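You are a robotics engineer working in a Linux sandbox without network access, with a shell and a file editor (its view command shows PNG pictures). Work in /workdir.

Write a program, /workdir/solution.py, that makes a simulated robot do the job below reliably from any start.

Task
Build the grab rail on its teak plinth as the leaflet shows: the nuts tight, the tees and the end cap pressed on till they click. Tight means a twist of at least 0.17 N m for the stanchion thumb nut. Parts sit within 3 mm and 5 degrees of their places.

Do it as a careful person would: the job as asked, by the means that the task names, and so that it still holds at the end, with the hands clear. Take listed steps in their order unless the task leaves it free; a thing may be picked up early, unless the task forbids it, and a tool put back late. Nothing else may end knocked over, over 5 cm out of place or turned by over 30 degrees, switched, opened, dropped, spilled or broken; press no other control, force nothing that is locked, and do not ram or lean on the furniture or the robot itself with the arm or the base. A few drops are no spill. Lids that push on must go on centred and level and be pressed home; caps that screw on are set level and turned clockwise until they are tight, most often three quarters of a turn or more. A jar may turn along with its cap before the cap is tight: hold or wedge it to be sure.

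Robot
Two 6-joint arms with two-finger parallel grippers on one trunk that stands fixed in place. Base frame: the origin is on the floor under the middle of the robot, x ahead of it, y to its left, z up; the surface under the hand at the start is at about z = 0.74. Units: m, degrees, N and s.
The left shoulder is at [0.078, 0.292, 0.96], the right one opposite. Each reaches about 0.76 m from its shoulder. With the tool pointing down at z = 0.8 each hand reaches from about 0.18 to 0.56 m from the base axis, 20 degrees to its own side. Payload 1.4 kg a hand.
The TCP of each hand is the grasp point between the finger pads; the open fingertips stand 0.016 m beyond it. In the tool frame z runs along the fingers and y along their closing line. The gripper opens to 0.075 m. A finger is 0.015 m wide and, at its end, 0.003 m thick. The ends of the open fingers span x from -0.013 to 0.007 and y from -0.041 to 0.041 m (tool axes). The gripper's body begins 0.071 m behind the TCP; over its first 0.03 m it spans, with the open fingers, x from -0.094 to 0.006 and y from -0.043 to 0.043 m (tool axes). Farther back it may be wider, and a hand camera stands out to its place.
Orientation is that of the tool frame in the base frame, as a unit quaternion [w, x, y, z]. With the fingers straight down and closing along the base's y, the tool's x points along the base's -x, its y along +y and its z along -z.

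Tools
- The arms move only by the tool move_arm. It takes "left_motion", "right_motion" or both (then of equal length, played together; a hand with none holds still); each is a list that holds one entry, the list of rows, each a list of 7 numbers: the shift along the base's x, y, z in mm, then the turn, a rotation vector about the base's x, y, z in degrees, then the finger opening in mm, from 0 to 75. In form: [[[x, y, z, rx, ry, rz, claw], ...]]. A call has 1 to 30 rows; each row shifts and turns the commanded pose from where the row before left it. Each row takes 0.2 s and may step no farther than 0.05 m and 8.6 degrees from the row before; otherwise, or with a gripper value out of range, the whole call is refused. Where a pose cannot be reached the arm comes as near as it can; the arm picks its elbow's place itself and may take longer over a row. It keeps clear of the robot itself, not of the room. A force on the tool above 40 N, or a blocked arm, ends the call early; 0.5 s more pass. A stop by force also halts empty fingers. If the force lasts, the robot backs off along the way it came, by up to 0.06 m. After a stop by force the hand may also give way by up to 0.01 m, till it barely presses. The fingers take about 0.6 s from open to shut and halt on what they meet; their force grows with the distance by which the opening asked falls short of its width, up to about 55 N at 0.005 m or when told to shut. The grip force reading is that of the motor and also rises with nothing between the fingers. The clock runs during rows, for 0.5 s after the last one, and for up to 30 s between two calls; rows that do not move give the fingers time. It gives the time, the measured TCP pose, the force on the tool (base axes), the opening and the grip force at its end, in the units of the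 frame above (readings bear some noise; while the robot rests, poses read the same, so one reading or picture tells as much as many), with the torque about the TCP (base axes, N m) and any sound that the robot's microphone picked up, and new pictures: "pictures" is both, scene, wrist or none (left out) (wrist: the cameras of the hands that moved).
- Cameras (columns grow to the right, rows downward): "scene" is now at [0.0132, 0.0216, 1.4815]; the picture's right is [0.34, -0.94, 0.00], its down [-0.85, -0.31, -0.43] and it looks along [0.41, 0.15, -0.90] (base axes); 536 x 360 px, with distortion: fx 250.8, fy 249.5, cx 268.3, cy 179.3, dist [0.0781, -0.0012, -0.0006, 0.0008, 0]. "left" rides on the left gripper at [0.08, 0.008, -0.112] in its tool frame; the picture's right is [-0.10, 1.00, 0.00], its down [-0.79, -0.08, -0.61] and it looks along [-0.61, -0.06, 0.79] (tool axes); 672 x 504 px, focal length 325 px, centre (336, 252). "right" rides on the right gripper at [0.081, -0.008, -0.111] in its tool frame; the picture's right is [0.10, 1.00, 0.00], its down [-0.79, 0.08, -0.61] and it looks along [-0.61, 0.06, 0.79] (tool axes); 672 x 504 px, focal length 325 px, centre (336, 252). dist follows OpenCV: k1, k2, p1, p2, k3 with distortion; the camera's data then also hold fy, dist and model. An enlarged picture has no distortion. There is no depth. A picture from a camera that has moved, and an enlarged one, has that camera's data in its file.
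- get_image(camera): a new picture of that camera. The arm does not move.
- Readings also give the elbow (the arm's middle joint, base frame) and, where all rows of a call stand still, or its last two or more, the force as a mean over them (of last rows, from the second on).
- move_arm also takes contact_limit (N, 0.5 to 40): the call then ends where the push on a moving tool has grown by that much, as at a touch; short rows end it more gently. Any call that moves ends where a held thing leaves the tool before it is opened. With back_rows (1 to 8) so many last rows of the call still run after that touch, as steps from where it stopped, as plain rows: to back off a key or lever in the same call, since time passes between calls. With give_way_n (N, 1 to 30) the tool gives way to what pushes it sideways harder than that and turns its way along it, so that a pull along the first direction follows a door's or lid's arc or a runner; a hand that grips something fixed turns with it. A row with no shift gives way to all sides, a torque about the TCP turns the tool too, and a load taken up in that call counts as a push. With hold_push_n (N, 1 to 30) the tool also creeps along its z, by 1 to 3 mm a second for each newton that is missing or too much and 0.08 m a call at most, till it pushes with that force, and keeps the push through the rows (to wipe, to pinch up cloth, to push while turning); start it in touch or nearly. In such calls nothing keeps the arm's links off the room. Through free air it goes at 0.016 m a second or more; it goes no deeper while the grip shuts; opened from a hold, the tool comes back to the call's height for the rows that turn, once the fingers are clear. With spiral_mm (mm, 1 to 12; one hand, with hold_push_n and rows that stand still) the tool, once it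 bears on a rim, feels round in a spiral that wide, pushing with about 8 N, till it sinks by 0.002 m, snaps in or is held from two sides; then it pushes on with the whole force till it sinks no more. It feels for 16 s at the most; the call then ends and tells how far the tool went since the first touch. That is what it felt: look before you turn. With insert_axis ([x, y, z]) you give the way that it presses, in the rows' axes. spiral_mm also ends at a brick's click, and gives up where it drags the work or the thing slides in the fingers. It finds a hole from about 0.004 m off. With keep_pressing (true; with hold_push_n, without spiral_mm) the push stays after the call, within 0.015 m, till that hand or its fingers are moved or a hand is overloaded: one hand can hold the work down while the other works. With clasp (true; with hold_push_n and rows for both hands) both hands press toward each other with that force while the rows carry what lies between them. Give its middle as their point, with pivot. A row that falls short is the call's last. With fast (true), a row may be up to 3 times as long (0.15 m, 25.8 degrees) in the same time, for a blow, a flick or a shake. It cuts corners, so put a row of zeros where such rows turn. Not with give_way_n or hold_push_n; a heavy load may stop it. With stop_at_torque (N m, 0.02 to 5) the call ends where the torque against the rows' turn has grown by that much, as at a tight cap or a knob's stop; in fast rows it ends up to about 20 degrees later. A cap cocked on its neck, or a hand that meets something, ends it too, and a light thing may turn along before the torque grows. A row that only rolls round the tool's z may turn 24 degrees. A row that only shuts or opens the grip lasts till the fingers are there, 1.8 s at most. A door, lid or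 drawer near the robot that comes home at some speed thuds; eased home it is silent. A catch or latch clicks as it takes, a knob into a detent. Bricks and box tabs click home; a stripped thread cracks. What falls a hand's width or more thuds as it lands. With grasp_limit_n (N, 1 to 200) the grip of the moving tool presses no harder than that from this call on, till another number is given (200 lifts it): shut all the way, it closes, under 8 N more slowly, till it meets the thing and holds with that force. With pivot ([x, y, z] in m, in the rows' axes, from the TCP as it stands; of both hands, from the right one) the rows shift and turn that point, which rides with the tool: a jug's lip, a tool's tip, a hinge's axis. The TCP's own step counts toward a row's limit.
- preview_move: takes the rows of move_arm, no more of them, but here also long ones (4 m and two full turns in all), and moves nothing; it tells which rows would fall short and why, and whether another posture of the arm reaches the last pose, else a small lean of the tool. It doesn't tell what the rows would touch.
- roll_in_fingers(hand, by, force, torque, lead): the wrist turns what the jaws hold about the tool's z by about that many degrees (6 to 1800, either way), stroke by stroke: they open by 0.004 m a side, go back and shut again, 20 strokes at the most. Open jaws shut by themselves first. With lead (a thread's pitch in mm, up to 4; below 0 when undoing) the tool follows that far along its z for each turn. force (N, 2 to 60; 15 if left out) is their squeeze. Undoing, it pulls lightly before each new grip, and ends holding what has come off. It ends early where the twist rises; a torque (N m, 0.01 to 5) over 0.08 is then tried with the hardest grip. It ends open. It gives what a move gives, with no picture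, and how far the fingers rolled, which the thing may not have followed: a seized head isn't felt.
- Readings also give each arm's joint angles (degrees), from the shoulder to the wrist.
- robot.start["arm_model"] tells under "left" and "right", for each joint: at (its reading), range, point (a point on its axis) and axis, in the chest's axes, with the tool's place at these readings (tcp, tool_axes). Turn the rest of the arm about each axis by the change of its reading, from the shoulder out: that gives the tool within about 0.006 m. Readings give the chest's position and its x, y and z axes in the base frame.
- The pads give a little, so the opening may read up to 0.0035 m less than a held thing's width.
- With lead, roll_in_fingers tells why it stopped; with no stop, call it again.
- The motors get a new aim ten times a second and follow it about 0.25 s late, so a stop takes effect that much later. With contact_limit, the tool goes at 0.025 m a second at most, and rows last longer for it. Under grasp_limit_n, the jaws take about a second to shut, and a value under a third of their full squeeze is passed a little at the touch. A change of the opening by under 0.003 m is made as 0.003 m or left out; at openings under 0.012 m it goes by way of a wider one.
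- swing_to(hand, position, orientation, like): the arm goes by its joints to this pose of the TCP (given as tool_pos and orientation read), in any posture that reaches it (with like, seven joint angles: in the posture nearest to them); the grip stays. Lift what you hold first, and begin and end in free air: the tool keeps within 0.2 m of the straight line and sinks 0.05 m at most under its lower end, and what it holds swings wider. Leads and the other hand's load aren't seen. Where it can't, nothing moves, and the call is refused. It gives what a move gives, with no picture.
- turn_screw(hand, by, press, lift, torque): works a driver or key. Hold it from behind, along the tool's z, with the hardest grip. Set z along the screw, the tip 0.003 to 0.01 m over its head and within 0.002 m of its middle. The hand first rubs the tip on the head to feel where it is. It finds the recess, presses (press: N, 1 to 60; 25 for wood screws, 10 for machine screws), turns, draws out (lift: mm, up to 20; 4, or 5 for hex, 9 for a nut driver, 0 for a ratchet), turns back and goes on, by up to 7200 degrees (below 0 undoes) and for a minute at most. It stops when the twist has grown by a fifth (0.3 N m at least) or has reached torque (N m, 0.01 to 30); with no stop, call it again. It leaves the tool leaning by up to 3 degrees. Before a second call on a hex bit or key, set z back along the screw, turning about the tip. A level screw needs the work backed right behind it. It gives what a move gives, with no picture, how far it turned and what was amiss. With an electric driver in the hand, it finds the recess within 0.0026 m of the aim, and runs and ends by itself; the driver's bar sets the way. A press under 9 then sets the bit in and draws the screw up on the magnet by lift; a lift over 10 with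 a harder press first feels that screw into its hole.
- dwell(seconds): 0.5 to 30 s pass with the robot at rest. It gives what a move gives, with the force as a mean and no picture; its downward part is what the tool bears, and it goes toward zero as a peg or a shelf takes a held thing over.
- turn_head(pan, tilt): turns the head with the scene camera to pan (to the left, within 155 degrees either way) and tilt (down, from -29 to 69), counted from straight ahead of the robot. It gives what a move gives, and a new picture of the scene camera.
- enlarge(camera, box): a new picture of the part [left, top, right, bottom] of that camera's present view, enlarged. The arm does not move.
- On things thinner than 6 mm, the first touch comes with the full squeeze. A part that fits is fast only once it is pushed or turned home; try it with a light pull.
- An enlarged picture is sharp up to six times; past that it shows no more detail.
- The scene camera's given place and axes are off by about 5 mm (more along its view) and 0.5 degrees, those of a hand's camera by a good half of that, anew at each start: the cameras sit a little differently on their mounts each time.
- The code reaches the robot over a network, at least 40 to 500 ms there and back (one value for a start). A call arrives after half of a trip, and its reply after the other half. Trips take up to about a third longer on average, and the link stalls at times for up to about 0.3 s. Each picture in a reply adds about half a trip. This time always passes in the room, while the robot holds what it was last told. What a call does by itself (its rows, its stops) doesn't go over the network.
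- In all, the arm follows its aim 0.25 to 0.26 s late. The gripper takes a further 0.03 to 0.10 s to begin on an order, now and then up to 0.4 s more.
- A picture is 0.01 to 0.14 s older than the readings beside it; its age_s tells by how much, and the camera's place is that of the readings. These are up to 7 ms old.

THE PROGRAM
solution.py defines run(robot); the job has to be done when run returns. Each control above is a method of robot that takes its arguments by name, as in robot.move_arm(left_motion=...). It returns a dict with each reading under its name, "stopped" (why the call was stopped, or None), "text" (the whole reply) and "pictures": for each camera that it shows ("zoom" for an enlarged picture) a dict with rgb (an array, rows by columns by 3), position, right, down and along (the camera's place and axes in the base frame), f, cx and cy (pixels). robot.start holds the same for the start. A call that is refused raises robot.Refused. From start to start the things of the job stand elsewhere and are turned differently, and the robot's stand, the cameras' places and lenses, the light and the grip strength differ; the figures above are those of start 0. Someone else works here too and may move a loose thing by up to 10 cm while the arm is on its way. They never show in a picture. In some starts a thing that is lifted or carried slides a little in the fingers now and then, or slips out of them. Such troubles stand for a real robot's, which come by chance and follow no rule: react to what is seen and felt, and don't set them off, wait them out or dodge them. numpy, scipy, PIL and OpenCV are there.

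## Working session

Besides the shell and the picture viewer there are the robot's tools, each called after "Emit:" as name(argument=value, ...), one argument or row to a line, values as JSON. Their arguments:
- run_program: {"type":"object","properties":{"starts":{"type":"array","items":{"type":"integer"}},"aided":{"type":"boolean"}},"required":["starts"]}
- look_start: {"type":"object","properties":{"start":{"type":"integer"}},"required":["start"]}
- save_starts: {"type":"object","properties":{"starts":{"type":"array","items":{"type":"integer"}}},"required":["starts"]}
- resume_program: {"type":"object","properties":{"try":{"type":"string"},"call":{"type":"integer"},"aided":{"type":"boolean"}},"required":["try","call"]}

Start 0 reads:
time: 0.0
left_tool_pos: [0.2795, 0.1817, 1.0034]
left_orientation: [0.001, 0.003, 1.0, -0.002]
left_ft_force: [-0.8, 0.3, -0.7]
left_ft_torque: [-0.06, 0.0, 0.02]
left_width: 0.075
left_gripper_force: 0.0
left_joint angles: [24.2, 3.7, 0.0, 95.5, 80.7, 89.8, 23.9]
left_elbow: [0.094, 0.285, 1.223]
right_tool_pos: [0.2727, -0.0248, 0.9633]
right_orientation: [0.004, -0.003, 1.0, 0.001]
right_ft_force: [-0.2, 0.3, -0.2]
right_ft_torque: [-0.03, -0.03, 0.02]
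right_width: 0.075
right_gripper_force: 0.1
right_joint angles: [47.2, 22.9, 0.0, 80.7, 76.0, 90.3, 46.8]
right_elbow: [0.143, -0.21, 1.2031]
chest position: [0.0, 0.0001, 0.9601]
chest axes: [[1.0, 0.0004, 0.0], [-0.0004, 1.0, 0.0], [0.0, 0.0, 1.0]]
head pan, tilt: [20.0, 64.4]
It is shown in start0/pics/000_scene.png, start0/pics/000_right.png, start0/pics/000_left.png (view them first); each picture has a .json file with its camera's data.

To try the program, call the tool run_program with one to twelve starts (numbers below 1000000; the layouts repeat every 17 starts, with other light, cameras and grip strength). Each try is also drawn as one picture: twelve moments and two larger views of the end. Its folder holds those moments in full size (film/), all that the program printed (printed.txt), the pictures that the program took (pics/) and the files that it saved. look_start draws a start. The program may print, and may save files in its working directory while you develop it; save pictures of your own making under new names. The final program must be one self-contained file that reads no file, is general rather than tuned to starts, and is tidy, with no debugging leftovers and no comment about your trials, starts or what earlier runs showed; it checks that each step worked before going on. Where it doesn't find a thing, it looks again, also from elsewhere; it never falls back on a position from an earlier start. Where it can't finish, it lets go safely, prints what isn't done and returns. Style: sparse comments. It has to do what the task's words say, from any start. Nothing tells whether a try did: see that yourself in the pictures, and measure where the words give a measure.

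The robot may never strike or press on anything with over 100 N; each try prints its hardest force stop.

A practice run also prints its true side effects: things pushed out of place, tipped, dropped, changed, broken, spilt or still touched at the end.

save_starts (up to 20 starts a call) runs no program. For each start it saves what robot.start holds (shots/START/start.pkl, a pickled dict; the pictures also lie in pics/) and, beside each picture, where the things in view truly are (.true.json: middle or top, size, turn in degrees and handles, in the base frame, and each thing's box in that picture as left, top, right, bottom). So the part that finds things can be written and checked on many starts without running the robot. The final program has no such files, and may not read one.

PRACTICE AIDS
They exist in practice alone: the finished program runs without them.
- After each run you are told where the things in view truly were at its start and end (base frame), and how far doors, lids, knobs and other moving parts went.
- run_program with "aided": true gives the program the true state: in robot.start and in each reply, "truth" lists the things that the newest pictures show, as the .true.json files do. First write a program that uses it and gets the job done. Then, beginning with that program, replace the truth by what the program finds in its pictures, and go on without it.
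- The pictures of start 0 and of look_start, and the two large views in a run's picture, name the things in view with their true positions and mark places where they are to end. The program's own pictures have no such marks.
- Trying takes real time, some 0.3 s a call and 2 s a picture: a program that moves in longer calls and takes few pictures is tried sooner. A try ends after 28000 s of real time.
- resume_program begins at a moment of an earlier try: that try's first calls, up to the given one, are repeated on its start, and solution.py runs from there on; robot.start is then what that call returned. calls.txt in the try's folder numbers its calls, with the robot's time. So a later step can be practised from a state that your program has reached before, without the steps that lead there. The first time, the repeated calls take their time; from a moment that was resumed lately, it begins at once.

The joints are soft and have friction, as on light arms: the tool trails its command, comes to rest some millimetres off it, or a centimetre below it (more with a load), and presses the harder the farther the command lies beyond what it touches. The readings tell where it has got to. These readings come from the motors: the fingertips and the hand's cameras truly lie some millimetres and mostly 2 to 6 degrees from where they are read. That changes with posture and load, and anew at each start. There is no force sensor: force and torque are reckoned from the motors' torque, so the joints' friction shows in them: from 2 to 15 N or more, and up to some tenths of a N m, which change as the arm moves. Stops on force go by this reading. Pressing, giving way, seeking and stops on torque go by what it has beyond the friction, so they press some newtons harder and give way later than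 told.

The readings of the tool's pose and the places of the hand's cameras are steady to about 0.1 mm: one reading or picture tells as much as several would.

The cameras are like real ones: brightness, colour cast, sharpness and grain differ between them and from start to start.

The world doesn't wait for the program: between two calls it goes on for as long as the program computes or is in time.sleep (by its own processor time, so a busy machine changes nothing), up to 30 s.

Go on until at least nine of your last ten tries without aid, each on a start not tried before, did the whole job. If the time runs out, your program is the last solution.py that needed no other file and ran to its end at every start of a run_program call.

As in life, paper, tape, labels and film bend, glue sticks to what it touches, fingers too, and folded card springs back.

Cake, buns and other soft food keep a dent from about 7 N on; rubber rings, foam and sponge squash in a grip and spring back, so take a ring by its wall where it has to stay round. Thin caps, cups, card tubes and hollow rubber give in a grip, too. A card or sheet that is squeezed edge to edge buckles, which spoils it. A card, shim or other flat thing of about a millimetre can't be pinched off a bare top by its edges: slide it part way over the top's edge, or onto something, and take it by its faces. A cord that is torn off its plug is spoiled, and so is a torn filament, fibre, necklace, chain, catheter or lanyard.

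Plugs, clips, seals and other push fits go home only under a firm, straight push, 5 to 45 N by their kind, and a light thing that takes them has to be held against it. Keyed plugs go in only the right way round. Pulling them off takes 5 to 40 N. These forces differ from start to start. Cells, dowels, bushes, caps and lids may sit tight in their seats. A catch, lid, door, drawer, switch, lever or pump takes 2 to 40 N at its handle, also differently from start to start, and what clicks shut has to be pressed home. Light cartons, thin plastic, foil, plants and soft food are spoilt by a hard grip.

```bash
cd /workdir; ls -laR . | head -50; for f in start0/pics/*.json; do echo $f; cat $f; echo; done; nproc; free -g; python3 -V
```

```text
.:
total 16
drwxr-xr-x  4 agent agent 4096 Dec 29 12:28 .
drwxr-xr-x 22 root  root  4096 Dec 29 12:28 ..
drwxr-xr-x  2 agent agent 4096 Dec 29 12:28 pics
drwxr-xr-x  3 agent agent 4096 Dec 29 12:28 start0

./pics:
total 8
drwxr-xr-x 2 agent agent 4096 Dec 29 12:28 .
drwxr-xr-x 4 agent agent 4096 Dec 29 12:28 ..

./start0:
total 12
drwxr-xr-x 3 agent agent 4096 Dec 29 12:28 .
drwxr-xr-x 4 agent agent 4096 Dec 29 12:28 ..
drwxr-xr-x 2 agent agent 4096 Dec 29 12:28 pics

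./start0/pics:
total 1240
drwxr-xr-x 2 agent agent   4096 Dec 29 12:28 .
drwxr-xr-x 3 agent agent   4096 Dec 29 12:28 ..
-rw-r--r-- 1 agent agent    198 Jan  1  1970 000_left.json
-rw-r--r-- 1 agent agent 494607 Jan  1  1970 000_left.png
-rw-r--r-- 1 agent agent    200 Jan  1  1970 000_right.json
-rw-r--r-- 1 agent agent 452464 Jan  1  1970 000_right.png
-rw-r--r-- 1 agent agent    276 Jan  1  1970 000_scene.json
-rw-r--r-- 1 agent agent 298182 Jan  1  1970 000_scene.png
start0/pics/000_left.json
{"position": [0.1989, 0.1909, 1.1144], "right": [0.1018, 0.9948, -0.0047], "down": [0.7869, -0.0776, 0.6122], "along": [0.6087, -0.066, -0.7906], "f": 325.2, "cx": 336.0, "cy": 252.0, "age_s": 0.03}
start0/pics/000_right.json
{"position": [0.1897, -0.0337, 1.0737], "right": [-0.1043, 0.9946, -0.0005], "down": [0.7821, 0.0823, 0.6177], "along": [0.6144, 0.0641, -0.7864], "f": 325.2, "cx": 336.0, "cy": 252.0, "age_s": 0.047}
start0/pics/000_scene.json
{"position": [0.0132, 0.0216, 1.4815], "right": [0.3423, -0.9396, 0.0], "down": [-0.847, -0.3086, -0.4328], "along": [0.4066, 0.1481, -0.9015], "f": 250.8, "cx": 268.3, "cy": 179.3, "fy": 249.5, "dist": [0.0781, -0.0012, -0.0006, 0.0008, 0], "model": "radial", "age_s": 0.031}
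2
               total        used        free      shared  buff/cache   available
Mem:               3           0           3           0           0           3
Swap:              0           0           0
Python 3.13.15
```

View /workdir/start0/pics/000_scene.png

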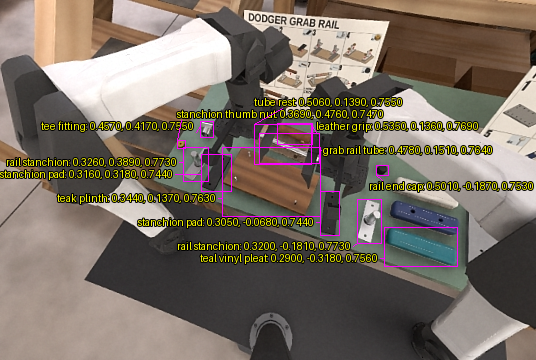

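View /workdir/start0/pics/000_right.png

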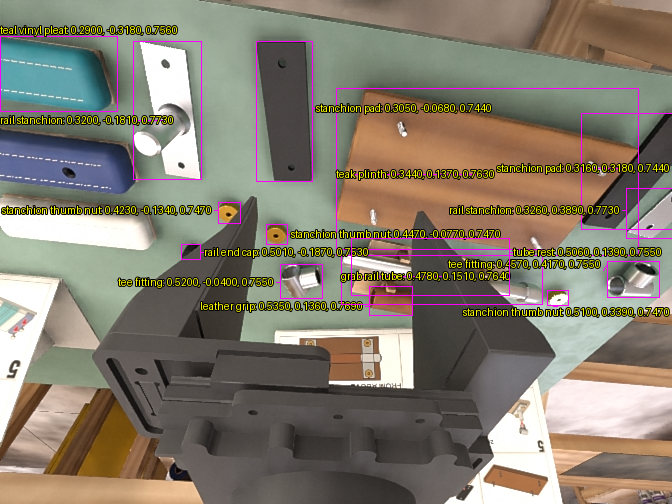

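View /workdir/start0/pics/000_left.png

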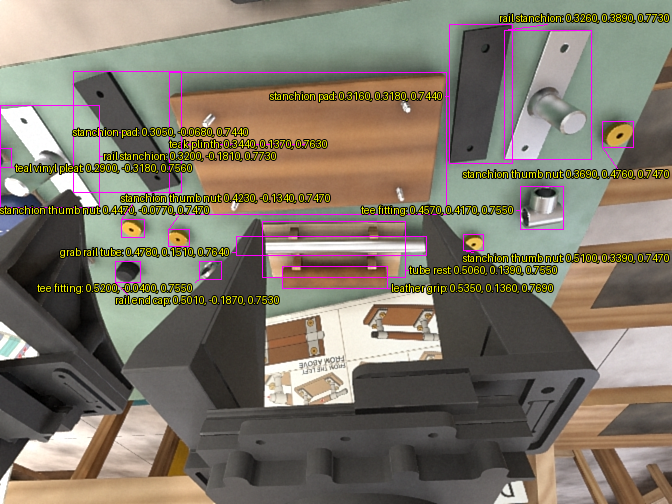

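Emit:
save_starts(
  starts=[0,1,2,3,4,5,6,7,8,9,10,11,12,13,14,15,16],
)

```text
shots/0: start.pkl, pics/000_scene.true.json, pics/000_right.true.json, pics/000_left.true.json
shots/1: start.pkl, pics/000_scene.true.json, pics/000_right.true.json, pics/000_left.true.json
shots/2: start.pkl, pics/000_scene.true.json, pics/000_right.true.json, pics/000_left.true.json
shots/3: start.pkl, pics/000_scene.true.json, pics/000_right.true.json, pics/000_left.true.json
shots/4: start.pkl, pics/000_scene.true.json, pics/000_right.true.json, pics/000_left.true.json
shots/5: start.pkl, pics/000_scene.true.json, pics/000_right.true.json, pics/000_left.true.json
shots/6: start.pkl, pics/000_scene.true.json, pics/000_right.true.json, pics/000_left.true.json
shots/7: start.pkl, pics/000_scene.true.json, pics/000_right.true.json, pics/000_left.true.json
shots/8: start.pkl, pics/000_scene.true.json, pics/000_right.true.json, pics/000_left.true.json
shots/9: start.pkl, pics/000_scene.true.json, pics/000_right.true.json, pics/000_left.true.json
shots/10: start.pkl, pics/000_scene.true.json, pics/000_right.true.json, pics/000_left.true.json
shots/11: start.pkl, pics/000_scene.true.json, pics/000_right.true.json, pics/000_left.true.json
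shots/12: start.pkl, pics/000_scene.true.json, pics/000_right.true.json, pics/000_left.true.json
shots/13: start.pkl, pics/000_scene.true.json, pics/000_right.true.json, pics/000_left.true.json
shots/14: start.pkl, pics/000_scene.true.json, pics/000_right.true.json, pics/000_left.true.json
shots/15: start.pkl, pics/000_scene.true.json, pics/000_right.true.json, pics/000_left.true.json
shots/16: start.pkl, pics/000_scene.true.json, pics/000_right.true.json, pics/000_left.true.json
```

Emit:
look_start(
  start=1,
)

```text
time: 0.0
left_tool_pos: [0.2996, 0.1498, 0.995]
left_orientation: [0.005, 0.002, 1.0, 0.001]
left_ft_force: [0.3, 0.9, 0.8]
left_ft_torque: [-0.01, 0.01, -0.01]
left_width: 0.075
left_gripper_force: 0.0
left_joint angles: [28.1, 10.3, 0.0, 89.8, 79.4, 90.4, 27.9]
left_elbow: [0.1189, 0.268, 1.2199]
right_tool_pos: [0.3038, -0.1347, 0.9631]
right_orientation: [0.0, -0.003, 1.0, 0.006]
right_ft_force: [-0.5, -0.2, -0.7]
right_ft_torque: [0.02, -0.03, -0.01]
right_width: 0.075
right_gripper_force: 0.0
right_joint angles: [29.6, 12.8, 0.0, 94.1, 72.7, 89.4, 29.4]
right_elbow: [0.1281, -0.261, 1.217]
chest position: [-0.0001, 0.0, 0.9599]
chest axes: [[1.0, 0.0004, 0.0], [-0.0004, 1.0, 0.0], [0.0, 0.0, 1.0]]
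head pan, tilt: [4.1, 61.2]
pictures: runs/002_start1/pics/000_scene.png, runs/002_start1/pics/000_right.png, runs/002_start1/pics/000_left.png
```

```bash
cd /workdir; ls -R shots/0 runs; cat shots/0/pics/000_scene.true.json; echo; python3 -c "
import pickle
d=pickle.load(open('shots/0/start.pkl','rb'))
for k,v in d.items():
    if k=='pictures':
        for c,p in v.items(): print(c,{a:(b.shape if a=='rgb' else b) for a,b in p.items()})
    else: print(k,':',v)
"
```

```text
runs:
002_start1

runs/002_start1:
pics

runs/002_start1/pics:
000_left.json
000_left.png
000_right.json
000_right.png
000_scene.json
000_scene.png

shots/0:
pics
start.pkl

shots/0/pics:
000_left.json
000_left.png
000_left.true.json
000_right.json
000_right.png
000_right.true.json
000_scene.json
000_scene.png
000_scene.true.json
{"time_s": 0.0, "things": [{"name": "teak plinth", "centre": [0.344, 0.137, 0.763], "size": [0.28, 0.144, 0.046], "yaw": -93.0, "tilt": 0, "foot_top_z": [0.74, 0.786], "box": [222, 147, 320, 216]}, {"name": "stanchion pad", "centre": [0.316, 0.318, 0.744], "size": [0.042, 0.132, 0.008], "yaw": -91.0, "tilt": 0, "foot_top_z": [0.74, 0.748], "box": [201, 154, 231, 191]}, {"name": "rail stanchion", "centre": [0.326, 0.389, 0.773], "size": [0.038, 0.128, 0.066], "yaw": -98.0, "tilt": 0, "foot_top_z": [0.74, 0.806], "box": [183, 147, 208, 181]}, {"name": "stanchion pad", "centre": [0.305, -0.068, 0.744], "size": [0.042, 0.132, 0.008], "yaw": -83.0, "tilt": 0, "foot_top_z": [0.74, 0.748], "box": [320, 191, 339, 235]}, {"name": "rail stanchion", "centre": [0.32, -0.181, 0.773], "size": [0.038, 0.128, 0.066], "yaw": -92.0, "tilt": 0, "foot_top_z": [0.74, 0.806], "box": [357, 199, 381, 243]}, {"name": "leather grip", "centre": [0.535, 0.136, 0.769], "size": [0.032, 0.032, 0.152],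 "yaw": 174.0, "tilt": 90, "foot_top_z": [0.752, 0.786], "box": [277, 123, 312, 144]}, {"name": "grab rail tube", "centre": [0.478, 0.151, 0.764], "size": [0.029, 0.029, 0.285], "yaw": 174.0, "tilt": 90, "foot_top_z": [0.748, 0.78], "box": [259, 133, 319, 163]}, {"name": "tee fitting", "centre": [0.457, 0.417, 0.755], "size": [0.04, 0.03, 0.05], "yaw": 96.0, "tilt": 90, "foot_top_z": [0.74, 0.77], "box": [200, 121, 213, 137]}, {"name": "tee fitting", "centre": [0.52, -0.04, 0.755], "size": [0.04, 0.03, 0.05], "yaw": 25.0, "tilt": 90, "foot_top_z": [0.74, 0.77]}, {"name": "stanchion thumb nut", "centre": [0.51, 0.339, 0.747], "size": [0.025, 0.025, 0.014], "yaw": 134.0, "tilt": 0, "foot_top_z": [0.74, 0.754]}, {"name": "stanchion thumb nut", "centre": [0.369, 0.476, 0.747], "size": [0.025, 0.025, 0.014], "yaw": -152.0, "tilt": 0, "foot_top_z": [0.74, 0.754], "box": [177, 140, 185, 148]}, {"name": "stanchion thumb nut", "centre": [0.447, -0.077, 0.747], "size": [0.025, 0.025, 0.014], "yaw": 27.0, "tilt": 0, "foot_top_z": [0.74, 0.754]}, {"name": "stanchion thumb nut", "centre": [0.423, -0.134, 0.747], "size": [0.025, 0.025, 0.014], "yaw": 0.0, "tilt": 0, "foot_top_z": [0.74, 0.754]}, {"name": "rail end cap", "centre": [0.501, -0.187, 0.753], "size": [0.029, 0.029, 0.026], "yaw": 152.0, "tilt": 0, "foot_top_z": [0.74, 0.765], "box": [376, 165, 388, 175]}, {"name": "tube rest", "centre": [0.506, 0.139, 0.755], "size": [0.2, 0.104, 0.031], "yaw": -96.0, "tilt": 0, "foot_top_z": [0.74, 0.771], "box": [254, 124, 311, 164]}, {"name": "teal vinyl pleat", "centre": [0.29, -0.318, 0.756], "size": [0.049, 0.17, 0.032], "yaw": 0.0, "tilt": 0, "foot_top_z": [0.74, 0.772], "box": [384, 227, 457, 266]}]}
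stopped : None
text : time: 0.0
left_tool_pos: [0.2795, 0.1817, 1.0034]
left_orientation: [0.001, 0.003, 1.0, -0.002]
left_ft_force: [-0.8, 0.3, -0.7]
left_ft_torque: [-0.06, 0.0, 0.02]
left_width: 0.075
left_gripper_force: 0.0
left_joint angles: [24.2, 3.7, 0.0, 95.5, 80.7, 89.8, 23.9]
left_elbow: [0.094, 0.285, 1.223]
right_tool_pos: [0.2727, -0.0248, 0.9633]
right_orientation: [0.004, -0.003, 1.0, 0.001]
right_ft_force: [-0.2, 0.3, -0.2]
right_ft_torque: [-0.03, -0.03, 0.02]
right_width: 0.075
right_gripper_force: 0.1
right_joint angles: [47.2, 22.9, 0.0, 80.7, 76.0, 90.3, 46.8]
right_elbow: [0.143, -0.21, 1.2031]
chest position: [0.0, 0.0001, 0.9601]
chest axes: [[1.0, 0.0004, 0.0], [-0.0004, 1.0, 0.0], [0.0, 0.0, 1.0]]
head pan, tilt: [20.0, 64.4]
time : 0.0
left_tool_pos : [0.2795, 0.1817, 1.0034]
left_orientation : [0.001, 0.003, 1.0, -0.002]
left_ft_force : [-0.8, 0.3, -0.7]
left_ft_torque : [-0.06, 0.0, 0.02]
left_width : 0.075
left_gripper_force : 0.0
left_joint angles : [24.2, 3.7, 0.0, 95.5, 80.7, 89.8, 23.9]
left_elbow : [0.094, 0.285, 1.223]
right_tool_pos : [0.2727, -0.0248, 0.9633]
right_orientation : [0.004, -0.003, 1.0, 0.001]
right_ft_force : [-0.2, 0.3, -0.2]
right_ft_torque : [-0.03, -0.03, 0.02]
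right_width : 0.075
right_gripper_force : 0.1
right_joint angles : [47.2, 22.9, 0.0, 80.7, 76.0, 90.3, 46.8]
right_elbow : [0.143, -0.21, 1.2031]
chest position : [0.0, 0.0001, 0.9601]
chest axes : [[1.0, 0.0004, 0.0], [-0.0004, 1.0, 0.0], [0.0, 0.0, 1.0]]
head pan, tilt : [20.0, 64.4]
scene {'position': array([0.0132, 0.0216, 1.4815]), 'right': array([ 0.3423, -0.9396,  0.    ]), 'down': array([-0.847 , -0.3086, -0.4328]), 'along': array([ 0.4066,  0.1481, -0.9015]), 'f': 250.8, 'cx': 268.3, 'cy': 179.3, 'fy': 249.5, 'dist': array([ 0.0781, -0.0012, -0.0006,  0.0008,  0.    ]), 'model': 'radial', 'age_s': 0.031, 'rgb': (360, 536, 3)}
right {'position': array([ 0.1897, -0.0337,  1.0737]), 'right': array([-1.043e-01,  9.946e-01, -5.000e-04]), 'down': array([0.7821, 0.0823, 0.6177]), 'along': array([ 0.6144,  0.0641, -0.7864]), 'f': 325.2, 'cx': 336.0, 'cy': 252.0, 'age_s': 0.047, 'rgb': (504, 672, 3)}
left {'position': array([0.1989, 0.1909, 1.1144]), 'right': array([ 0.1018,  0.9948, -0.0047]), 'down': array([ 0.7869, -0.0776,  0.6122]), 'along': array([ 0.6087, -0.066 , -0.7906]), 'f': 325.2, 'cx': 336.0, 'cy': 252.0, 'age_s': 0.03, 'rgb': (504, 672, 3)}
arm_model : {'left': {'at': [24.2, 3.68, 0.0, 95.49, 80.66, 89.84, 23.89], 'range': [[-148.0, 173.0], [-88.0, 118.0], [0.0, 0.0], [2.0, 175.0], [-88.0, 88.0], [2.0, 178.0], [-118.0, 118.0]], 'point': [[0.06, 0.3, -0.0409], [0.0782, 0.2918, 0.0], [0.0782, 0.2918, 0.0], [0.0937, 0.2848, 0.2635], [0.323, 0.1818, 0.2836], [0.3593, 0.1655, 0.2098], [0.3233, 0.1816, 0.1743]], 'axis': [[0.0, 0.0, -1.0], [0.4099, 0.9121, 0.0], [0.0, 0.0, 0.0], [0.4099, 0.9121, 0.0], [0.4099, 0.9121, 0.0], [0.9121, -0.4099, 0.0029], [-0.0015, 0.0037, 1.0]], 'slides': [False, False, False, False, False, False, False], 'tcp': [0.2795, 0.1813, 0.0433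], 'tool_axes': [[-1.0, 0.0053, -0.0015], [0.0053, 1.0, -0.0037], [0.0015, -0.0037, -1.0]]}, 'right': {'at': [47.16, 22.87, 0.0, 80.74, 76.0, 90.32, 46.8], 'range': [[-148.0, 173.0], [-88.0, 118.0], [0.0, 0.0], [2.0, 175.0], [-88.0, 88.0], [2.0, 178.0], [-118.0, 118.0]], 'point': [[0.06, -0.3, -0.0409], [0.0736, -0.2853, 0.0], [0.0736, -0.2853, 0.0], [0.1433, -0.2101, 0.2433], [0.3149, -0.0252, 0.2439], [0.3421, 0.0042, 0.1702], [0.3155, -0.0248, 0.1346]], 'axis': [[0.0, 0.0, 1.0], [-0.7332, 0.68, 0.0], [0.0, 0.0, 0.0], [-0.7332, 0.68, 0.0], [-0.7332, 0.68, 0.0], [-0.68, -0.7332, -0.0069], [0.0088, 0.0013, -1.0]], 'slides': [False, False, False, False, False, False, False], 'tcp': [0.2727, -0.0249, 0.0032], 'tool_axes': [[-0.9999, -0.0062, -0.0088], [-0.0062, 1.0, 0.0012], [0.0088, 0.0013, -1.0]]}}
```

View /workdir/runs/002_start1/pics/000_scene.png

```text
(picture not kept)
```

```bash
cd /workdir; cat > solution.py <<'EOF'
import numpy as np
from PIL import Image
def run(robot):
    s=robot.start
    rows=[[-5,25,10,0,0,0,75]]*10
    rr=[[-5,-25,10,0,0,0,75]]*10
    r=robot.move_arm(left_motion=[rows],right_motion=[rr],pictures="both")
    print(r['text'])
    r=robot.turn_head(pan=2,tilt=50)
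    print(r['text'])
    for i,b in enumerate([[220,60,380,170],[220,120,380,230],[160,60,420,300]]):
        r=robot.enlarge(camera='scene',box=b)
        print(r['text'], r['pictures']['zoom']['rgb'].shape)
EOF
python3 - <<'EOF'
import json,glob
for s in range(17):
    T={}
    for c in ['scene','left','right']:
        for t in json.load(open(f'/workdir/shots/{s}/pics/000_{c}.true.json'))['things']:
            T[(t['name'],tuple(t['centre']))]=t
    print('--',s)
    for k,t in sorted(T.items()): print('  ',t['name'],t['centre'],t['size'],t['yaw'],t['tilt'])
EOF
```

```text
-- 0
   grab rail tube [0.478, 0.151, 0.764] [0.029, 0.029, 0.285] 174.0 90
   leather grip [0.535, 0.136, 0.769] [0.032, 0.032, 0.152] 174.0 90
   rail end cap [0.501, -0.187, 0.753] [0.029, 0.029, 0.026] 152.0 0
   rail stanchion [0.32, -0.181, 0.773] [0.038, 0.128, 0.066] -92.0 0
   rail stanchion [0.326, 0.389, 0.773] [0.038, 0.128, 0.066] -98.0 0
   stanchion pad [0.305, -0.068, 0.744] [0.042, 0.132, 0.008] -83.0 0
   stanchion pad [0.316, 0.318, 0.744] [0.042, 0.132, 0.008] -91.0 0
   stanchion thumb nut [0.369, 0.476, 0.747] [0.025, 0.025, 0.014] -152.0 0
   stanchion thumb nut [0.423, -0.134, 0.747] [0.025, 0.025, 0.014] 0.0 0
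   stanchion thumb nut [0.447, -0.077, 0.747] [0.025, 0.025, 0.014] 27.0 0
   stanchion thumb nut [0.51, 0.339, 0.747] [0.025, 0.025, 0.014] 134.0 0
   teak plinth [0.344, 0.137, 0.763] [0.28, 0.144, 0.046] -93.0 0
   teal vinyl pleat [0.29, -0.318, 0.756] [0.049, 0.17, 0.032] 0.0 0
   tee fitting [0.457, 0.417, 0.755] [0.04, 0.03, 0.05] 96.0 90
   tee fitting [0.52, -0.04, 0.755] [0.04, 0.03, 0.05] 25.0 90
   tube rest [0.506, 0.139, 0.755] [0.2, 0.104, 0.031] -96.0 0
-- 1
   grab rail tube [0.475, 0.027, 0.764] [0.029, 0.029, 0.285] 176.0 90
   leather grip [0.532, 0.015, 0.769] [0.032, 0.032, 0.152] 176.0 90
   rail end cap [0.442, -0.264, 0.753] [0.029, 0.029, 0.026] 65.0 0
   rail stanchion [0.338, -0.282, 0.773] [0.038, 0.128, 0.066] -93.0 0
   rail stanchion [0.341, 0.292, 0.773] [0.038, 0.128, 0.066] -84.0 0
   stanchion pad [0.324, -0.204, 0.744] [0.042, 0.132, 0.008] -103.0 0
   stanchion pad [0.345, 0.222, 0.744] [0.042, 0.132, 0.008] -91.0 0
   stanchion thumb nut [0.445, 0.344, 0.747] [0.025, 0.025, 0.014] -58.0 0
   stanchion thumb nut [0.548, -0.124, 0.747] [0.025, 0.025, 0.014] -65.0 0
   stanchion thumb nut [0.565, -0.311, 0.747] [0.025, 0.025, 0.014] 158.0 0
   stanchion thumb nut [0.653, 0.214, 0.747] [0.025, 0.025, 0.014] -174.0 0
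   teak plinth [0.355, 0.025, 0.763] [0.28, 0.144, 0.046] -90.0 0
   teal vinyl pleat [0.29, -0.418, 0.756] [0.049, 0.17, 0.032] 0.0 0
   tee fitting [0.445, -0.162, 0.755] [0.04, 0.03, 0.05] -105.0 90
   tee fitting [0.57, 0.338, 0.755] [0.04, 0.03, 0.05] 41.0 90
   tube rest [0.504, 0.017, 0.755] [0.2, 0.104, 0.031] -94.0 0
-- 2
   blue vinyl bolster [0.275, -0.318, 0.759] [0.049, 0.17, 0.038] 0.0 0
   grab rail tube [0.385, 0.115, 0.764] [0.029, 0.029, 0.285] -179.0 90
   leather grip [0.443, 0.108, 0.769] [0.032, 0.032, 0.152] -179.0 90
   rail end cap [0.333, -0.082, 0.753] [0.029, 0.029, 0.026] 12.0 0
   rail stanchion [0.284, 0.441, 0.773] [0.038, 0.128, 0.066] -65.0 0
   rail stanchion [0.295, -0.171, 0.773] [0.038, 0.128, 0.066] -86.0 0
   stanchion pad [0.228, -0.099, 0.744] [0.042, 0.132, 0.008] -79.0 0
   stanchion pad [0.236, 0.355, 0.744] [0.042, 0.132, 0.008] 94.0 0
   stanchion thumb nut [0.419, -0.063, 0.747] [0.025, 0.025, 0.014] 32.0 0
   stanchion thumb nut [0.421, 0.395, 0.747] [0.025, 0.025, 0.014] 21.0 0
   stanchion thumb nut [0.45, 0.341, 0.747] [0.025, 0.025, 0.014] -135.0 0
   stanchion thumb nut [0.504, -0.123, 0.747] [0.025, 0.025, 0.014] -24.0 0
   teak plinth [0.254, 0.108, 0.763] [0.28, 0.144, 0.046] -84.0 0
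   tee fitting [0.4, 0.464, 0.755] [0.04, 0.03, 0.05] 129.0 90
   tee fitting [0.461, -0.212, 0.755] [0.04, 0.03, 0.05] -176.0 90
   tube rest [0.414, 0.107, 0.755] [0.2, 0.104, 0.031] -89.0 0
-- 3
   blue vinyl bolster [0.375, -0.368, 0.759] [0.049, 0.17, 0.038] 0.0 0
   grab rail tube [0.472, 0.07, 0.764] [0.029, 0.029, 0.285] -179.0 90
   leather grip [0.531, 0.062, 0.769] [0.032, 0.032, 0.152] -179.0 90
   rail end cap [0.554, -0.075, 0.753] [0.029, 0.029, 0.026] -6.0 0
   rail stanchion [0.311, -0.215, 0.773] [0.038, 0.128, 0.066] 86.0 0
   rail stanchion [0.407, 0.361, 0.773] [0.038, 0.128, 0.066] 83.0 0
   stanchion pad [0.335, 0.288, 0.744] [0.042, 0.132, 0.008] -86.0 0
   stanchion pad [0.351, -0.129, 0.744] [0.042, 0.132, 0.008] -90.0 0
   stanchion thumb nut [0.454, 0.288, 0.747] [0.025, 0.025, 0.014] -85.0 0
   stanchion thumb nut [0.465, -0.162, 0.747] [0.025, 0.025, 0.014] -97.0 0
   stanchion thumb nut [0.488, -0.105, 0.747] [0.025, 0.025, 0.014] 113.0 0
   stanchion thumb nut [0.515, 0.288, 0.747] [0.025, 0.025, 0.014] -90.0 0
   teak plinth [0.331, 0.089, 0.763] [0.28, 0.144, 0.046] -96.0 0
   teal vinyl pleat [0.29, -0.368, 0.756] [0.049, 0.17, 0.032] 0.0 0
   tee fitting [0.551, 0.231, 0.755] [0.04, 0.03, 0.05] -167.0 90
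   tube rest [0.502, 0.062, 0.755] [0.2, 0.104, 0.031] -89.0 0
-- 4
   blue vinyl bolster [0.275, -0.318, 0.759] [0.049, 0.17, 0.038] 0.0 0
   grab rail tube [0.398, 0.153, 0.764] [0.029, 0.029, 0.285] 178.0 90
   leather grip [0.456, 0.143, 0.769] [0.032, 0.032, 0.152] 178.0 90
   rail end cap [0.486, -0.157, 0.753] [0.029, 0.029, 0.026] 82.0 0
   rail stanchion [0.211, -0.161, 0.773] [0.038, 0.128, 0.066] -78.0 0
   rail stanchion [0.273, 0.411, 0.773] [0.038, 0.128, 0.066] -117.0 0
   stanchion pad [0.24, -0.085, 0.744] [0.042, 0.132, 0.008] -93.0 0
   stanchion pad [0.245, 0.312, 0.744] [0.042, 0.132, 0.008] -84.0 0
   stanchion thumb nut [0.397, 0.345, 0.747] [0.025, 0.025, 0.014] -97.0 0
   stanchion thumb nut [0.436, -0.181, 0.747] [0.025, 0.025, 0.014] -26.0 0
   stanchion thumb nut [0.452, 0.284, 0.747] [0.025, 0.025, 0.014] -62.0 0
   stanchion thumb nut [0.471, -0.064, 0.747] [0.025, 0.025, 0.014] 178.0 0
   teak plinth [0.239, 0.114, 0.763] [0.28, 0.144, 0.046] -100.0 0
   tee fitting [0.365, -0.103, 0.755] [0.04, 0.03, 0.05] -113.0 90
   tee fitting [0.527, 0.395, 0.755] [0.04, 0.03, 0.05] -28.0 90
   tube rest [0.427, 0.144, 0.755] [0.2, 0.104, 0.031] -92.0 0
-- 5
   blue vinyl bolster [0.425, -0.318, 0.759] [0.049, 0.17, 0.038] 0.0 0
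   grab rail tube [0.536, 0.205, 0.764] [0.029, 0.029, 0.285] -177.0 90
   leather grip [0.595, 0.199, 0.769] [0.032, 0.032, 0.152] -177.0 90
   rail end cap [0.621, -0.001, 0.753] [0.029, 0.029, 0.026] -137.0 0
   rail stanchion [0.362, -0.162, 0.773] [0.038, 0.128, 0.066] -108.0 0
   rail stanchion [0.418, 0.409, 0.773] [0.038, 0.128, 0.066] -92.0 0
   stanchion pad [0.372, 0.343, 0.744] [0.042, 0.132, 0.008] -85.0 0
   stanchion pad [0.394, -0.058, 0.744] [0.042, 0.132, 0.008] -96.0 0
   stanchion thumb nut [0.584, -0.238, 0.747] [0.025, 0.025, 0.014] 161.0 0
   stanchion thumb nut [0.6, 0.457, 0.747] [0.025, 0.025, 0.014] -71.0 0
   stanchion thumb nut [0.609, -0.067, 0.747] [0.025, 0.025, 0.014] 150.0 0
   teak plinth [0.416, 0.147, 0.763] [0.28, 0.144, 0.046] -92.0 0
   teal vinyl pleat [0.34, -0.318, 0.756] [0.049, 0.17, 0.032] 0.0 0
   tee fitting [0.504, -0.145, 0.755] [0.04, 0.03, 0.05] 104.0 90
   tee fitting [0.535, 0.419, 0.755] [0.04, 0.03, 0.05] 106.0 90
   white vinyl pleat [0.51, -0.318, 0.756] [0.049, 0.17, 0.032] 0.0 0
-- 6
   blue vinyl bolster [0.325, -0.368, 0.759] [0.049, 0.17, 0.038] 0.0 0
   grab rail tube [0.423, 0.127, 0.764] [0.029, 0.029, 0.285] 176.0 90
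   leather grip [0.481, 0.115, 0.769] [0.032, 0.032, 0.152] 176.0 90
   rail end cap [0.496, -0.233, 0.753] [0.029, 0.029, 0.026] 10.0 0
   rail stanchion [0.266, -0.196, 0.773] [0.038, 0.128, 0.066] -84.0 0
   rail stanchion [0.297, 0.379, 0.773] [0.038, 0.128, 0.066] -148.0 0
   stanchion pad [0.28, 0.275, 0.744] [0.042, 0.132, 0.008] -90.0 0
   stanchion pad [0.305, -0.129, 0.744] [0.042, 0.132, 0.008] -92.0 0
   stanchion thumb nut [0.46, -0.16, 0.747] [0.025, 0.025, 0.014] 19.0 0
   stanchion thumb nut [0.478, 0.359, 0.747] [0.025, 0.025, 0.014] -72.0 0
   stanchion thumb nut [0.479, 0.296, 0.747] [0.025, 0.025, 0.014] -76.0 0
   stanchion thumb nut [0.545, -0.257, 0.747] [0.025, 0.025, 0.014] 93.0 0
   teak plinth [0.287, 0.066, 0.763] [0.28, 0.144, 0.046] -84.0 0
   teal vinyl pleat [0.24, -0.368, 0.756] [0.049, 0.17, 0.032] 0.0 0
   tee fitting [0.401, 0.329, 0.755] [0.04, 0.03, 0.05] 171.0 90
   tee fitting [0.474, -0.068, 0.755] [0.04, 0.03, 0.05] 102.0 90
-- 7
   blue vinyl bolster [0.475, -0.418, 0.759] [0.049, 0.17, 0.038] 0.0 0
   grab rail tube [0.564, 0.037, 0.764] [0.029, 0.029, 0.285] 179.0 90
   leather grip [0.622, 0.028, 0.769] [0.032, 0.032, 0.152] 179.0 90
   rail end cap [0.654, -0.191, 0.753] [0.029, 0.029, 0.026] -56.0 0
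   rail stanchion [0.41, 0.319, 0.773] [0.038, 0.128, 0.066] 124.0 0
   rail stanchion [0.438, -0.248, 0.773] [0.038, 0.128, 0.066] -89.0 0
   stanchion pad [0.453, 0.221, 0.744] [0.042, 0.132, 0.008] -91.0 0
   stanchion pad [0.528, -0.174, 0.744] [0.042, 0.132, 0.008] -98.0 0
   stanchion thumb nut [0.458, -0.302, 0.747] [0.025, 0.025, 0.014] 110.0 0
   stanchion thumb nut [0.596, 0.245, 0.747] [0.025, 0.025, 0.014] 30.0 0
   stanchion thumb nut [0.646, 0.255, 0.747] [0.025, 0.025, 0.014] 72.0 0
   stanchion thumb nut [0.759, -0.186, 0.747] [0.025, 0.025, 0.014] 155.0 0
   teak plinth [0.429, 0.027, 0.763] [0.28, 0.144, 0.046] -97.0 0
   teal vinyl pleat [0.39, -0.418, 0.756] [0.049, 0.17, 0.032] 0.0 0
   tee fitting [0.531, 0.332, 0.755] [0.04, 0.03, 0.05] -27.0 90
   tee fitting [0.584, -0.27, 0.755] [0.04, 0.03, 0.05] -152.0 90
-- 8
   blue vinyl bolster [0.325, -0.368, 0.759] [0.049, 0.17, 0.038] 0.0 0
   grab rail tube [0.433, 0.083, 0.764] [0.029, 0.029, 0.285] -180.0 90
   leather grip [0.491, 0.075, 0.769] [0.032, 0.032, 0.152] -180.0 90
   rail end cap [0.404, -0.222, 0.753] [0.029, 0.029, 0.026] -78.0 0
   rail stanchion [0.277, -0.188, 0.773] [0.038, 0.128, 0.066] -96.0 0
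   rail stanchion [0.446, 0.351, 0.773] [0.038, 0.128, 0.066] -7.0 0
   stanchion pad [0.274, -0.116, 0.744] [0.042, 0.132, 0.008] -94.0 0
   stanchion pad [0.328, 0.295, 0.744] [0.042, 0.132, 0.008] -71.0 0
   stanchion thumb nut [0.456, -0.225, 0.747] [0.025, 0.025, 0.014] -169.0 0
   stanchion thumb nut [0.468, -0.172, 0.747] [0.025, 0.025, 0.014] -165.0 0
   stanchion thumb nut [0.509, 0.221, 0.747] [0.025, 0.025, 0.014] 136.0 0
   stanchion thumb nut [0.531, 0.299, 0.747] [0.025, 0.025, 0.014] -172.0 0
   teak plinth [0.319, 0.079, 0.763] [0.28, 0.144, 0.046] -90.0 0
   tee fitting [0.365, 0.404, 0.755] [0.04, 0.03, 0.05] 2.0 90
   tee fitting [0.382, -0.117, 0.755] [0.04, 0.03, 0.05] -25.0 90
   tube rest [0.462, 0.075, 0.755] [0.2, 0.104, 0.031] -90.0 0
-- 9
   blue vinyl bolster [0.275, -0.368, 0.759] [0.049, 0.17, 0.038] 0.0 0
   grab rail tube [0.383, 0.083, 0.764] [0.029, 0.029, 0.285] -180.0 90
   leather grip [0.441, 0.075, 0.769] [0.032, 0.032, 0.152] -180.0 90
   rail end cap [0.445, -0.08, 0.753] [0.029, 0.029, 0.026] -33.0 0
   rail stanchion [0.206, 0.356, 0.773] [0.038, 0.128, 0.066] -106.0 0
   rail stanchion [0.216, -0.185, 0.773] [0.038, 0.128, 0.066] -99.0 0
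   stanchion pad [0.235, 0.267, 0.744] [0.042, 0.132, 0.008] -79.0 0
   stanchion pad [0.282, -0.112, 0.744] [0.042, 0.132, 0.008] -84.0 0
   stanchion thumb nut [0.434, -0.187, 0.747] [0.025, 0.025, 0.014] 34.0 0
   stanchion thumb nut [0.439, 0.263, 0.747] [0.025, 0.025, 0.014] 10.0 0
   stanchion thumb nut [0.538, 0.361, 0.747] [0.025, 0.025, 0.014] 97.0 0
   stanchion thumb nut [0.552, -0.173, 0.747] [0.025, 0.025, 0.014] -100.0 0
   teak plinth [0.258, 0.073, 0.763] [0.28, 0.144, 0.046] -91.0 0
   tee fitting [0.329, -0.199, 0.755] [0.04, 0.03, 0.05] 80.0 90
   tee fitting [0.356, 0.292, 0.755] [0.04, 0.03, 0.05] 107.0 90
   tube rest [0.412, 0.075, 0.755] [0.2, 0.104, 0.031] -90.0 0
-- 10
   blue vinyl bolster [0.425, -0.318, 0.759] [0.049, 0.17, 0.038] 0.0 0
   grab rail tube [0.541, 0.15, 0.764] [0.029, 0.029, 0.285] -178.0 90
   leather grip [0.599, 0.144, 0.769] [0.032, 0.032, 0.152] -178.0 90
   rail end cap [0.597, -0.099, 0.753] [0.029, 0.029, 0.026] 55.0 0
   rail stanchion [0.369, 0.39, 0.773] [0.038, 0.128, 0.066] -92.0 0
   rail stanchion [0.377, -0.137, 0.773] [0.038, 0.128, 0.066] -95.0 0
   stanchion pad [0.392, 0.329, 0.744] [0.042, 0.132, 0.008] -88.0 0
   stanchion pad [0.425, -0.058, 0.744] [0.042, 0.132, 0.008] -103.0 0
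   stanchion thumb nut [0.399, 0.448, 0.747] [0.025, 0.025, 0.014] -4.0 0
   stanchion thumb nut [0.424, -0.196, 0.747] [0.025, 0.025, 0.014] -18.0 0
   stanchion thumb nut [0.501, 0.381, 0.747] [0.025, 0.025, 0.014] -79.0 0
   stanchion thumb nut [0.586, -0.173, 0.747] [0.025, 0.025, 0.014] -60.0 0
   teak plinth [0.394, 0.134, 0.763] [0.28, 0.144, 0.046] -91.0 0
   teal vinyl pleat [0.34, -0.318, 0.756] [0.049, 0.17, 0.032] 0.0 0
   tee fitting [0.526, -0.175, 0.755] [0.04, 0.03, 0.05] 11.0 90
   tee fitting [0.644, 0.377, 0.755] [0.04, 0.03, 0.05] -53.0 90
-- 11
   blue vinyl bolster [0.275, -0.318, 0.759] [0.049, 0.17, 0.038] 0.0 0
   grab rail tube [0.358, 0.163, 0.764] [0.029, 0.029, 0.285] -172.0 90
   leather grip [0.416, 0.163, 0.769] [0.032, 0.032, 0.152] -172.0 90
   rail end cap [0.447, -0.025, 0.753] [0.029, 0.029, 0.026] 141.0 0
   rail stanchion [0.225, -0.175, 0.773] [0.038, 0.128, 0.066] 71.0 0
   rail stanchion [0.231, 0.411, 0.773] [0.038, 0.128, 0.066] -93.0 0
   stanchion pad [0.208, -0.088, 0.744] [0.042, 0.132, 0.008] -91.0 0
   stanchion pad [0.224, 0.321, 0.744] [0.042, 0.132, 0.008] -95.0 0
   stanchion thumb nut [0.334, -0.142, 0.747] [0.025, 0.025, 0.014] -82.0 0
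   stanchion thumb nut [0.442, 0.314, 0.747] [0.025, 0.025, 0.014] 79.0 0
   stanchion thumb nut [0.443, -0.139, 0.747] [0.025, 0.025, 0.014] -167.0 0
   stanchion thumb nut [0.482, 0.41, 0.747] [0.025, 0.025, 0.014] -22.0 0
   teak plinth [0.217, 0.118, 0.763] [0.28, 0.144, 0.046] -87.0 0
   tee fitting [0.392, -0.048, 0.765] [0.04, 0.03, 0.05] -93.0 0
   tee fitting [0.41, 0.43, 0.755] [0.04, 0.03, 0.05] 44.0 90
   tube rest [0.388, 0.159, 0.755] [0.2, 0.104, 0.031] -82.0 0
-- 12
   grab rail tube [0.514, 0.079, 0.764] [0.029, 0.029, 0.285] 174.0 90
   leather grip [0.571, 0.064, 0.769] [0.032, 0.032, 0.152] 174.0 90
   rail end cap [0.623, -0.168, 0.753] [0.029, 0.029, 0.026] 12.0 0
   rail stanchion [0.399, -0.283, 0.773] [0.038, 0.128, 0.066] -95.0 0
   rail stanchion [0.406, 0.345, 0.773] [0.038, 0.128, 0.066] 93.0 0
   stanchion pad [0.371, -0.19, 0.744] [0.042, 0.132, 0.008] -103.0 0
   stanchion pad [0.392, 0.231, 0.744] [0.042, 0.132, 0.008] -89.0 0
   stanchion thumb nut [0.358, 0.284, 0.747] [0.025, 0.025, 0.014] 178.0 0
   stanchion thumb nut [0.582, -0.22, 0.747] [0.025, 0.025, 0.014] 106.0 0
   stanchion thumb nut [0.61, -0.088, 0.747] [0.025, 0.025, 0.014] 107.0 0
   stanchion thumb nut [0.657, 0.214, 0.747] [0.025, 0.025, 0.014] 7.0 0
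   teak plinth [0.381, 0.047, 0.763] [0.28, 0.144, 0.046] -89.0 0
   teal vinyl pleat [0.34, -0.418, 0.756] [0.049, 0.17, 0.032] 0.0 0
   tee fitting [0.511, -0.206, 0.755] [0.04, 0.03, 0.05] -67.0 90
   tee fitting [0.541, 0.269, 0.755] [0.04, 0.03, 0.05] -113.0 90
   tube rest [0.543, 0.067, 0.755] [0.2, 0.104, 0.031] -96.0 0
-- 13
   grab rail leaflet [0.631, 0.081, 0.873] [0.42, 0.193, 0.265] -92.0 0
   grab rail tube [0.362, 0.155, 0.764] [0.029, 0.029, 0.285] -171.0 90
   leather grip [0.42, 0.156, 0.769] [0.032, 0.032, 0.152] -171.0 90
   rail end cap [0.526, -0.185, 0.753] [0.029, 0.029, 0.026] -3.0 0
   rail stanchion [0.237, 0.364, 0.773] [0.038, 0.128, 0.066] 55.0 0
   rail stanchion [0.26, -0.207, 0.773] [0.038, 0.128, 0.066] -96.0 0
   stanchion pad [0.216, -0.14, 0.744] [0.042, 0.132, 0.008] -87.0 0
   stanchion pad [0.23, 0.275, 0.744] [0.042, 0.132, 0.008] -90.0 0
   stanchion thumb nut [0.362, 0.34, 0.747] [0.025, 0.025, 0.014] -141.0 0
   stanchion thumb nut [0.473, -0.155, 0.747] [0.025, 0.025, 0.014] 20.0 0
   stanchion thumb nut [0.477, -0.048, 0.747] [0.025, 0.025, 0.014] 13.0 0
   stanchion thumb nut [0.489, 0.292, 0.747] [0.025, 0.025, 0.014] -54.0 0
   teak plinth [0.236, 0.094, 0.763] [0.28, 0.144, 0.046] -90.0 0
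   tee fitting [0.345, -0.135, 0.755] [0.04, 0.03, 0.05] -128.0 90
   tee fitting [0.401, 0.415, 0.755] [0.04, 0.03, 0.05] -49.0 90
   tube rest [0.392, 0.152, 0.755] [0.2, 0.104, 0.031] -81.0 0
-- 14
   grab rail tube [0.487, 0.145, 0.764] [0.029, 0.029, 0.285] 179.0 90
   leather grip [0.545, 0.136, 0.769] [0.032, 0.032, 0.152] 179.0 90
   rail end cap [0.511, -0.034, 0.753] [0.029, 0.029, 0.026] -127.0 0
   rail stanchion [0.316, -0.18, 0.773] [0.038, 0.128, 0.066] -86.0 0
   rail stanchion [0.465, 0.403, 0.773] [0.038, 0.128, 0.066] -176.0 0
   stanchion pad [0.336, 0.335, 0.744] [0.042, 0.132, 0.008] -96.0 0
   stanchion pad [0.364, -0.069, 0.744] [0.042, 0.132, 0.008] -86.0 0
   stanchion thumb nut [0.306, 0.406, 0.747] [0.025, 0.025, 0.014] -57.0 0
   stanchion thumb nut [0.461, -0.137, 0.747] [0.025, 0.025, 0.014] -117.0 0
   stanchion thumb nut [0.565, 0.274, 0.747] [0.025, 0.025, 0.014] 86.0 0
   stanchion thumb nut [0.573, -0.041, 0.747] [0.025, 0.025, 0.014] -22.0 0
   teak plinth [0.353, 0.14, 0.763] [0.28, 0.144, 0.046] -89.0 0
   teal vinyl pleat [0.29, -0.318, 0.756] [0.049, 0.17, 0.032] 0.0 0
   tee fitting [0.471, -0.195, 0.755] [0.04, 0.03, 0.05] 90.0 90
   tee fitting [0.551, 0.406, 0.755] [0.04, 0.03, 0.05] 129.0 90
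   tube rest [0.516, 0.136, 0.755] [0.2, 0.104, 0.031] -91.0 0
-- 15
   backrest backer [0.42, -0.605, 0.754] [0.336, 0.18, 0.029] -90.0 0
   blue vinyl bolster [0.425, -0.318, 0.759] [0.049, 0.17, 0.038] 0.0 0
   grab rail tube [0.541, 0.141, 0.764] [0.029, 0.029, 0.285] 178.0 90
   leather grip [0.599, 0.131, 0.769] [0.032, 0.032, 0.152] 178.0 90
   rail end cap [0.563, -0.051, 0.753] [0.029, 0.029, 0.026] 53.0 0
   rail stanchion [0.35, -0.143, 0.773] [0.038, 0.128, 0.066] -90.0 0
   rail stanchion [0.471, 0.407, 0.773] [0.038, 0.128, 0.066] -109.0 0
   stanchion pad [0.368, -0.063, 0.744] [0.042, 0.132, 0.008] -102.0 0
   stanchion pad [0.422, 0.32, 0.744] [0.042, 0.132, 0.008] -92.0 0
   stanchion thumb nut [0.36, 0.471, 0.747] [0.025, 0.025, 0.014] -180.0 0
   stanchion thumb nut [0.468, -0.186, 0.747] [0.025, 0.025, 0.014] -84.0 0
   stanchion thumb nut [0.617, -0.115, 0.747] [0.025, 0.025, 0.014] 35.0 0
   teak plinth [0.41, 0.135, 0.763] [0.28, 0.144, 0.046] 94.0 0
   teal vinyl pleat [0.34, -0.318, 0.756] [0.049, 0.17, 0.032] 0.0 0
   tee fitting [0.487, -0.101, 0.755] [0.04, 0.03, 0.05] -60.0 90
   tee fitting [0.682, 0.329, 0.755] [0.04, 0.03, 0.05] 32.0 90
-- 16
   blue vinyl bolster [0.375, -0.468, 0.759] [0.049, 0.17, 0.038] 0.0 0
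   grab rail tube [0.462, -0.026, 0.764] [0.029, 0.029, 0.285] 172.0 90
   leather grip [0.518, -0.042, 0.769] [0.032, 0.032, 0.152] 172.0 90
   rail end cap [0.42, -0.209, 0.753] [0.029, 0.029, 0.026] 177.0 0
   rail stanchion [0.31, -0.314, 0.773] [0.038, 0.128, 0.066] -65.0 0
   rail stanchion [0.335, 0.242, 0.773] [0.038, 0.128, 0.066] 119.0 0
   stanchion pad [0.32, -0.232, 0.744] [0.042, 0.132, 0.008] -90.0 0
   stanchion pad [0.371, 0.158, 0.744] [0.042, 0.132, 0.008] -89.0 0
   stanchion thumb nut [0.505, -0.209, 0.747] [0.025, 0.025, 0.014] 81.0 0
   stanchion thumb nut [0.624, -0.325, 0.747] [0.025, 0.025, 0.014] -62.0 0
   teak plinth [0.323, -0.028, 0.763] [0.28, 0.144, 0.046] -87.0 0
   teal vinyl pleat [0.29, -0.468, 0.756] [0.049, 0.17, 0.032] 0.0 0
   tee fitting [0.443, -0.321, 0.755] [0.04, 0.03, 0.05] -171.0 90
   tee fitting [0.445, 0.294, 0.755] [0.04, 0.03, 0.05] -80.0 90
   tube rest [0.489, -0.038, 0.755] [0.2, 0.104, 0.031] -98.0 0
   white vinyl pleat [0.46, -0.468, 0.756] [0.049, 0.17, 0.032] 0.0 0
```

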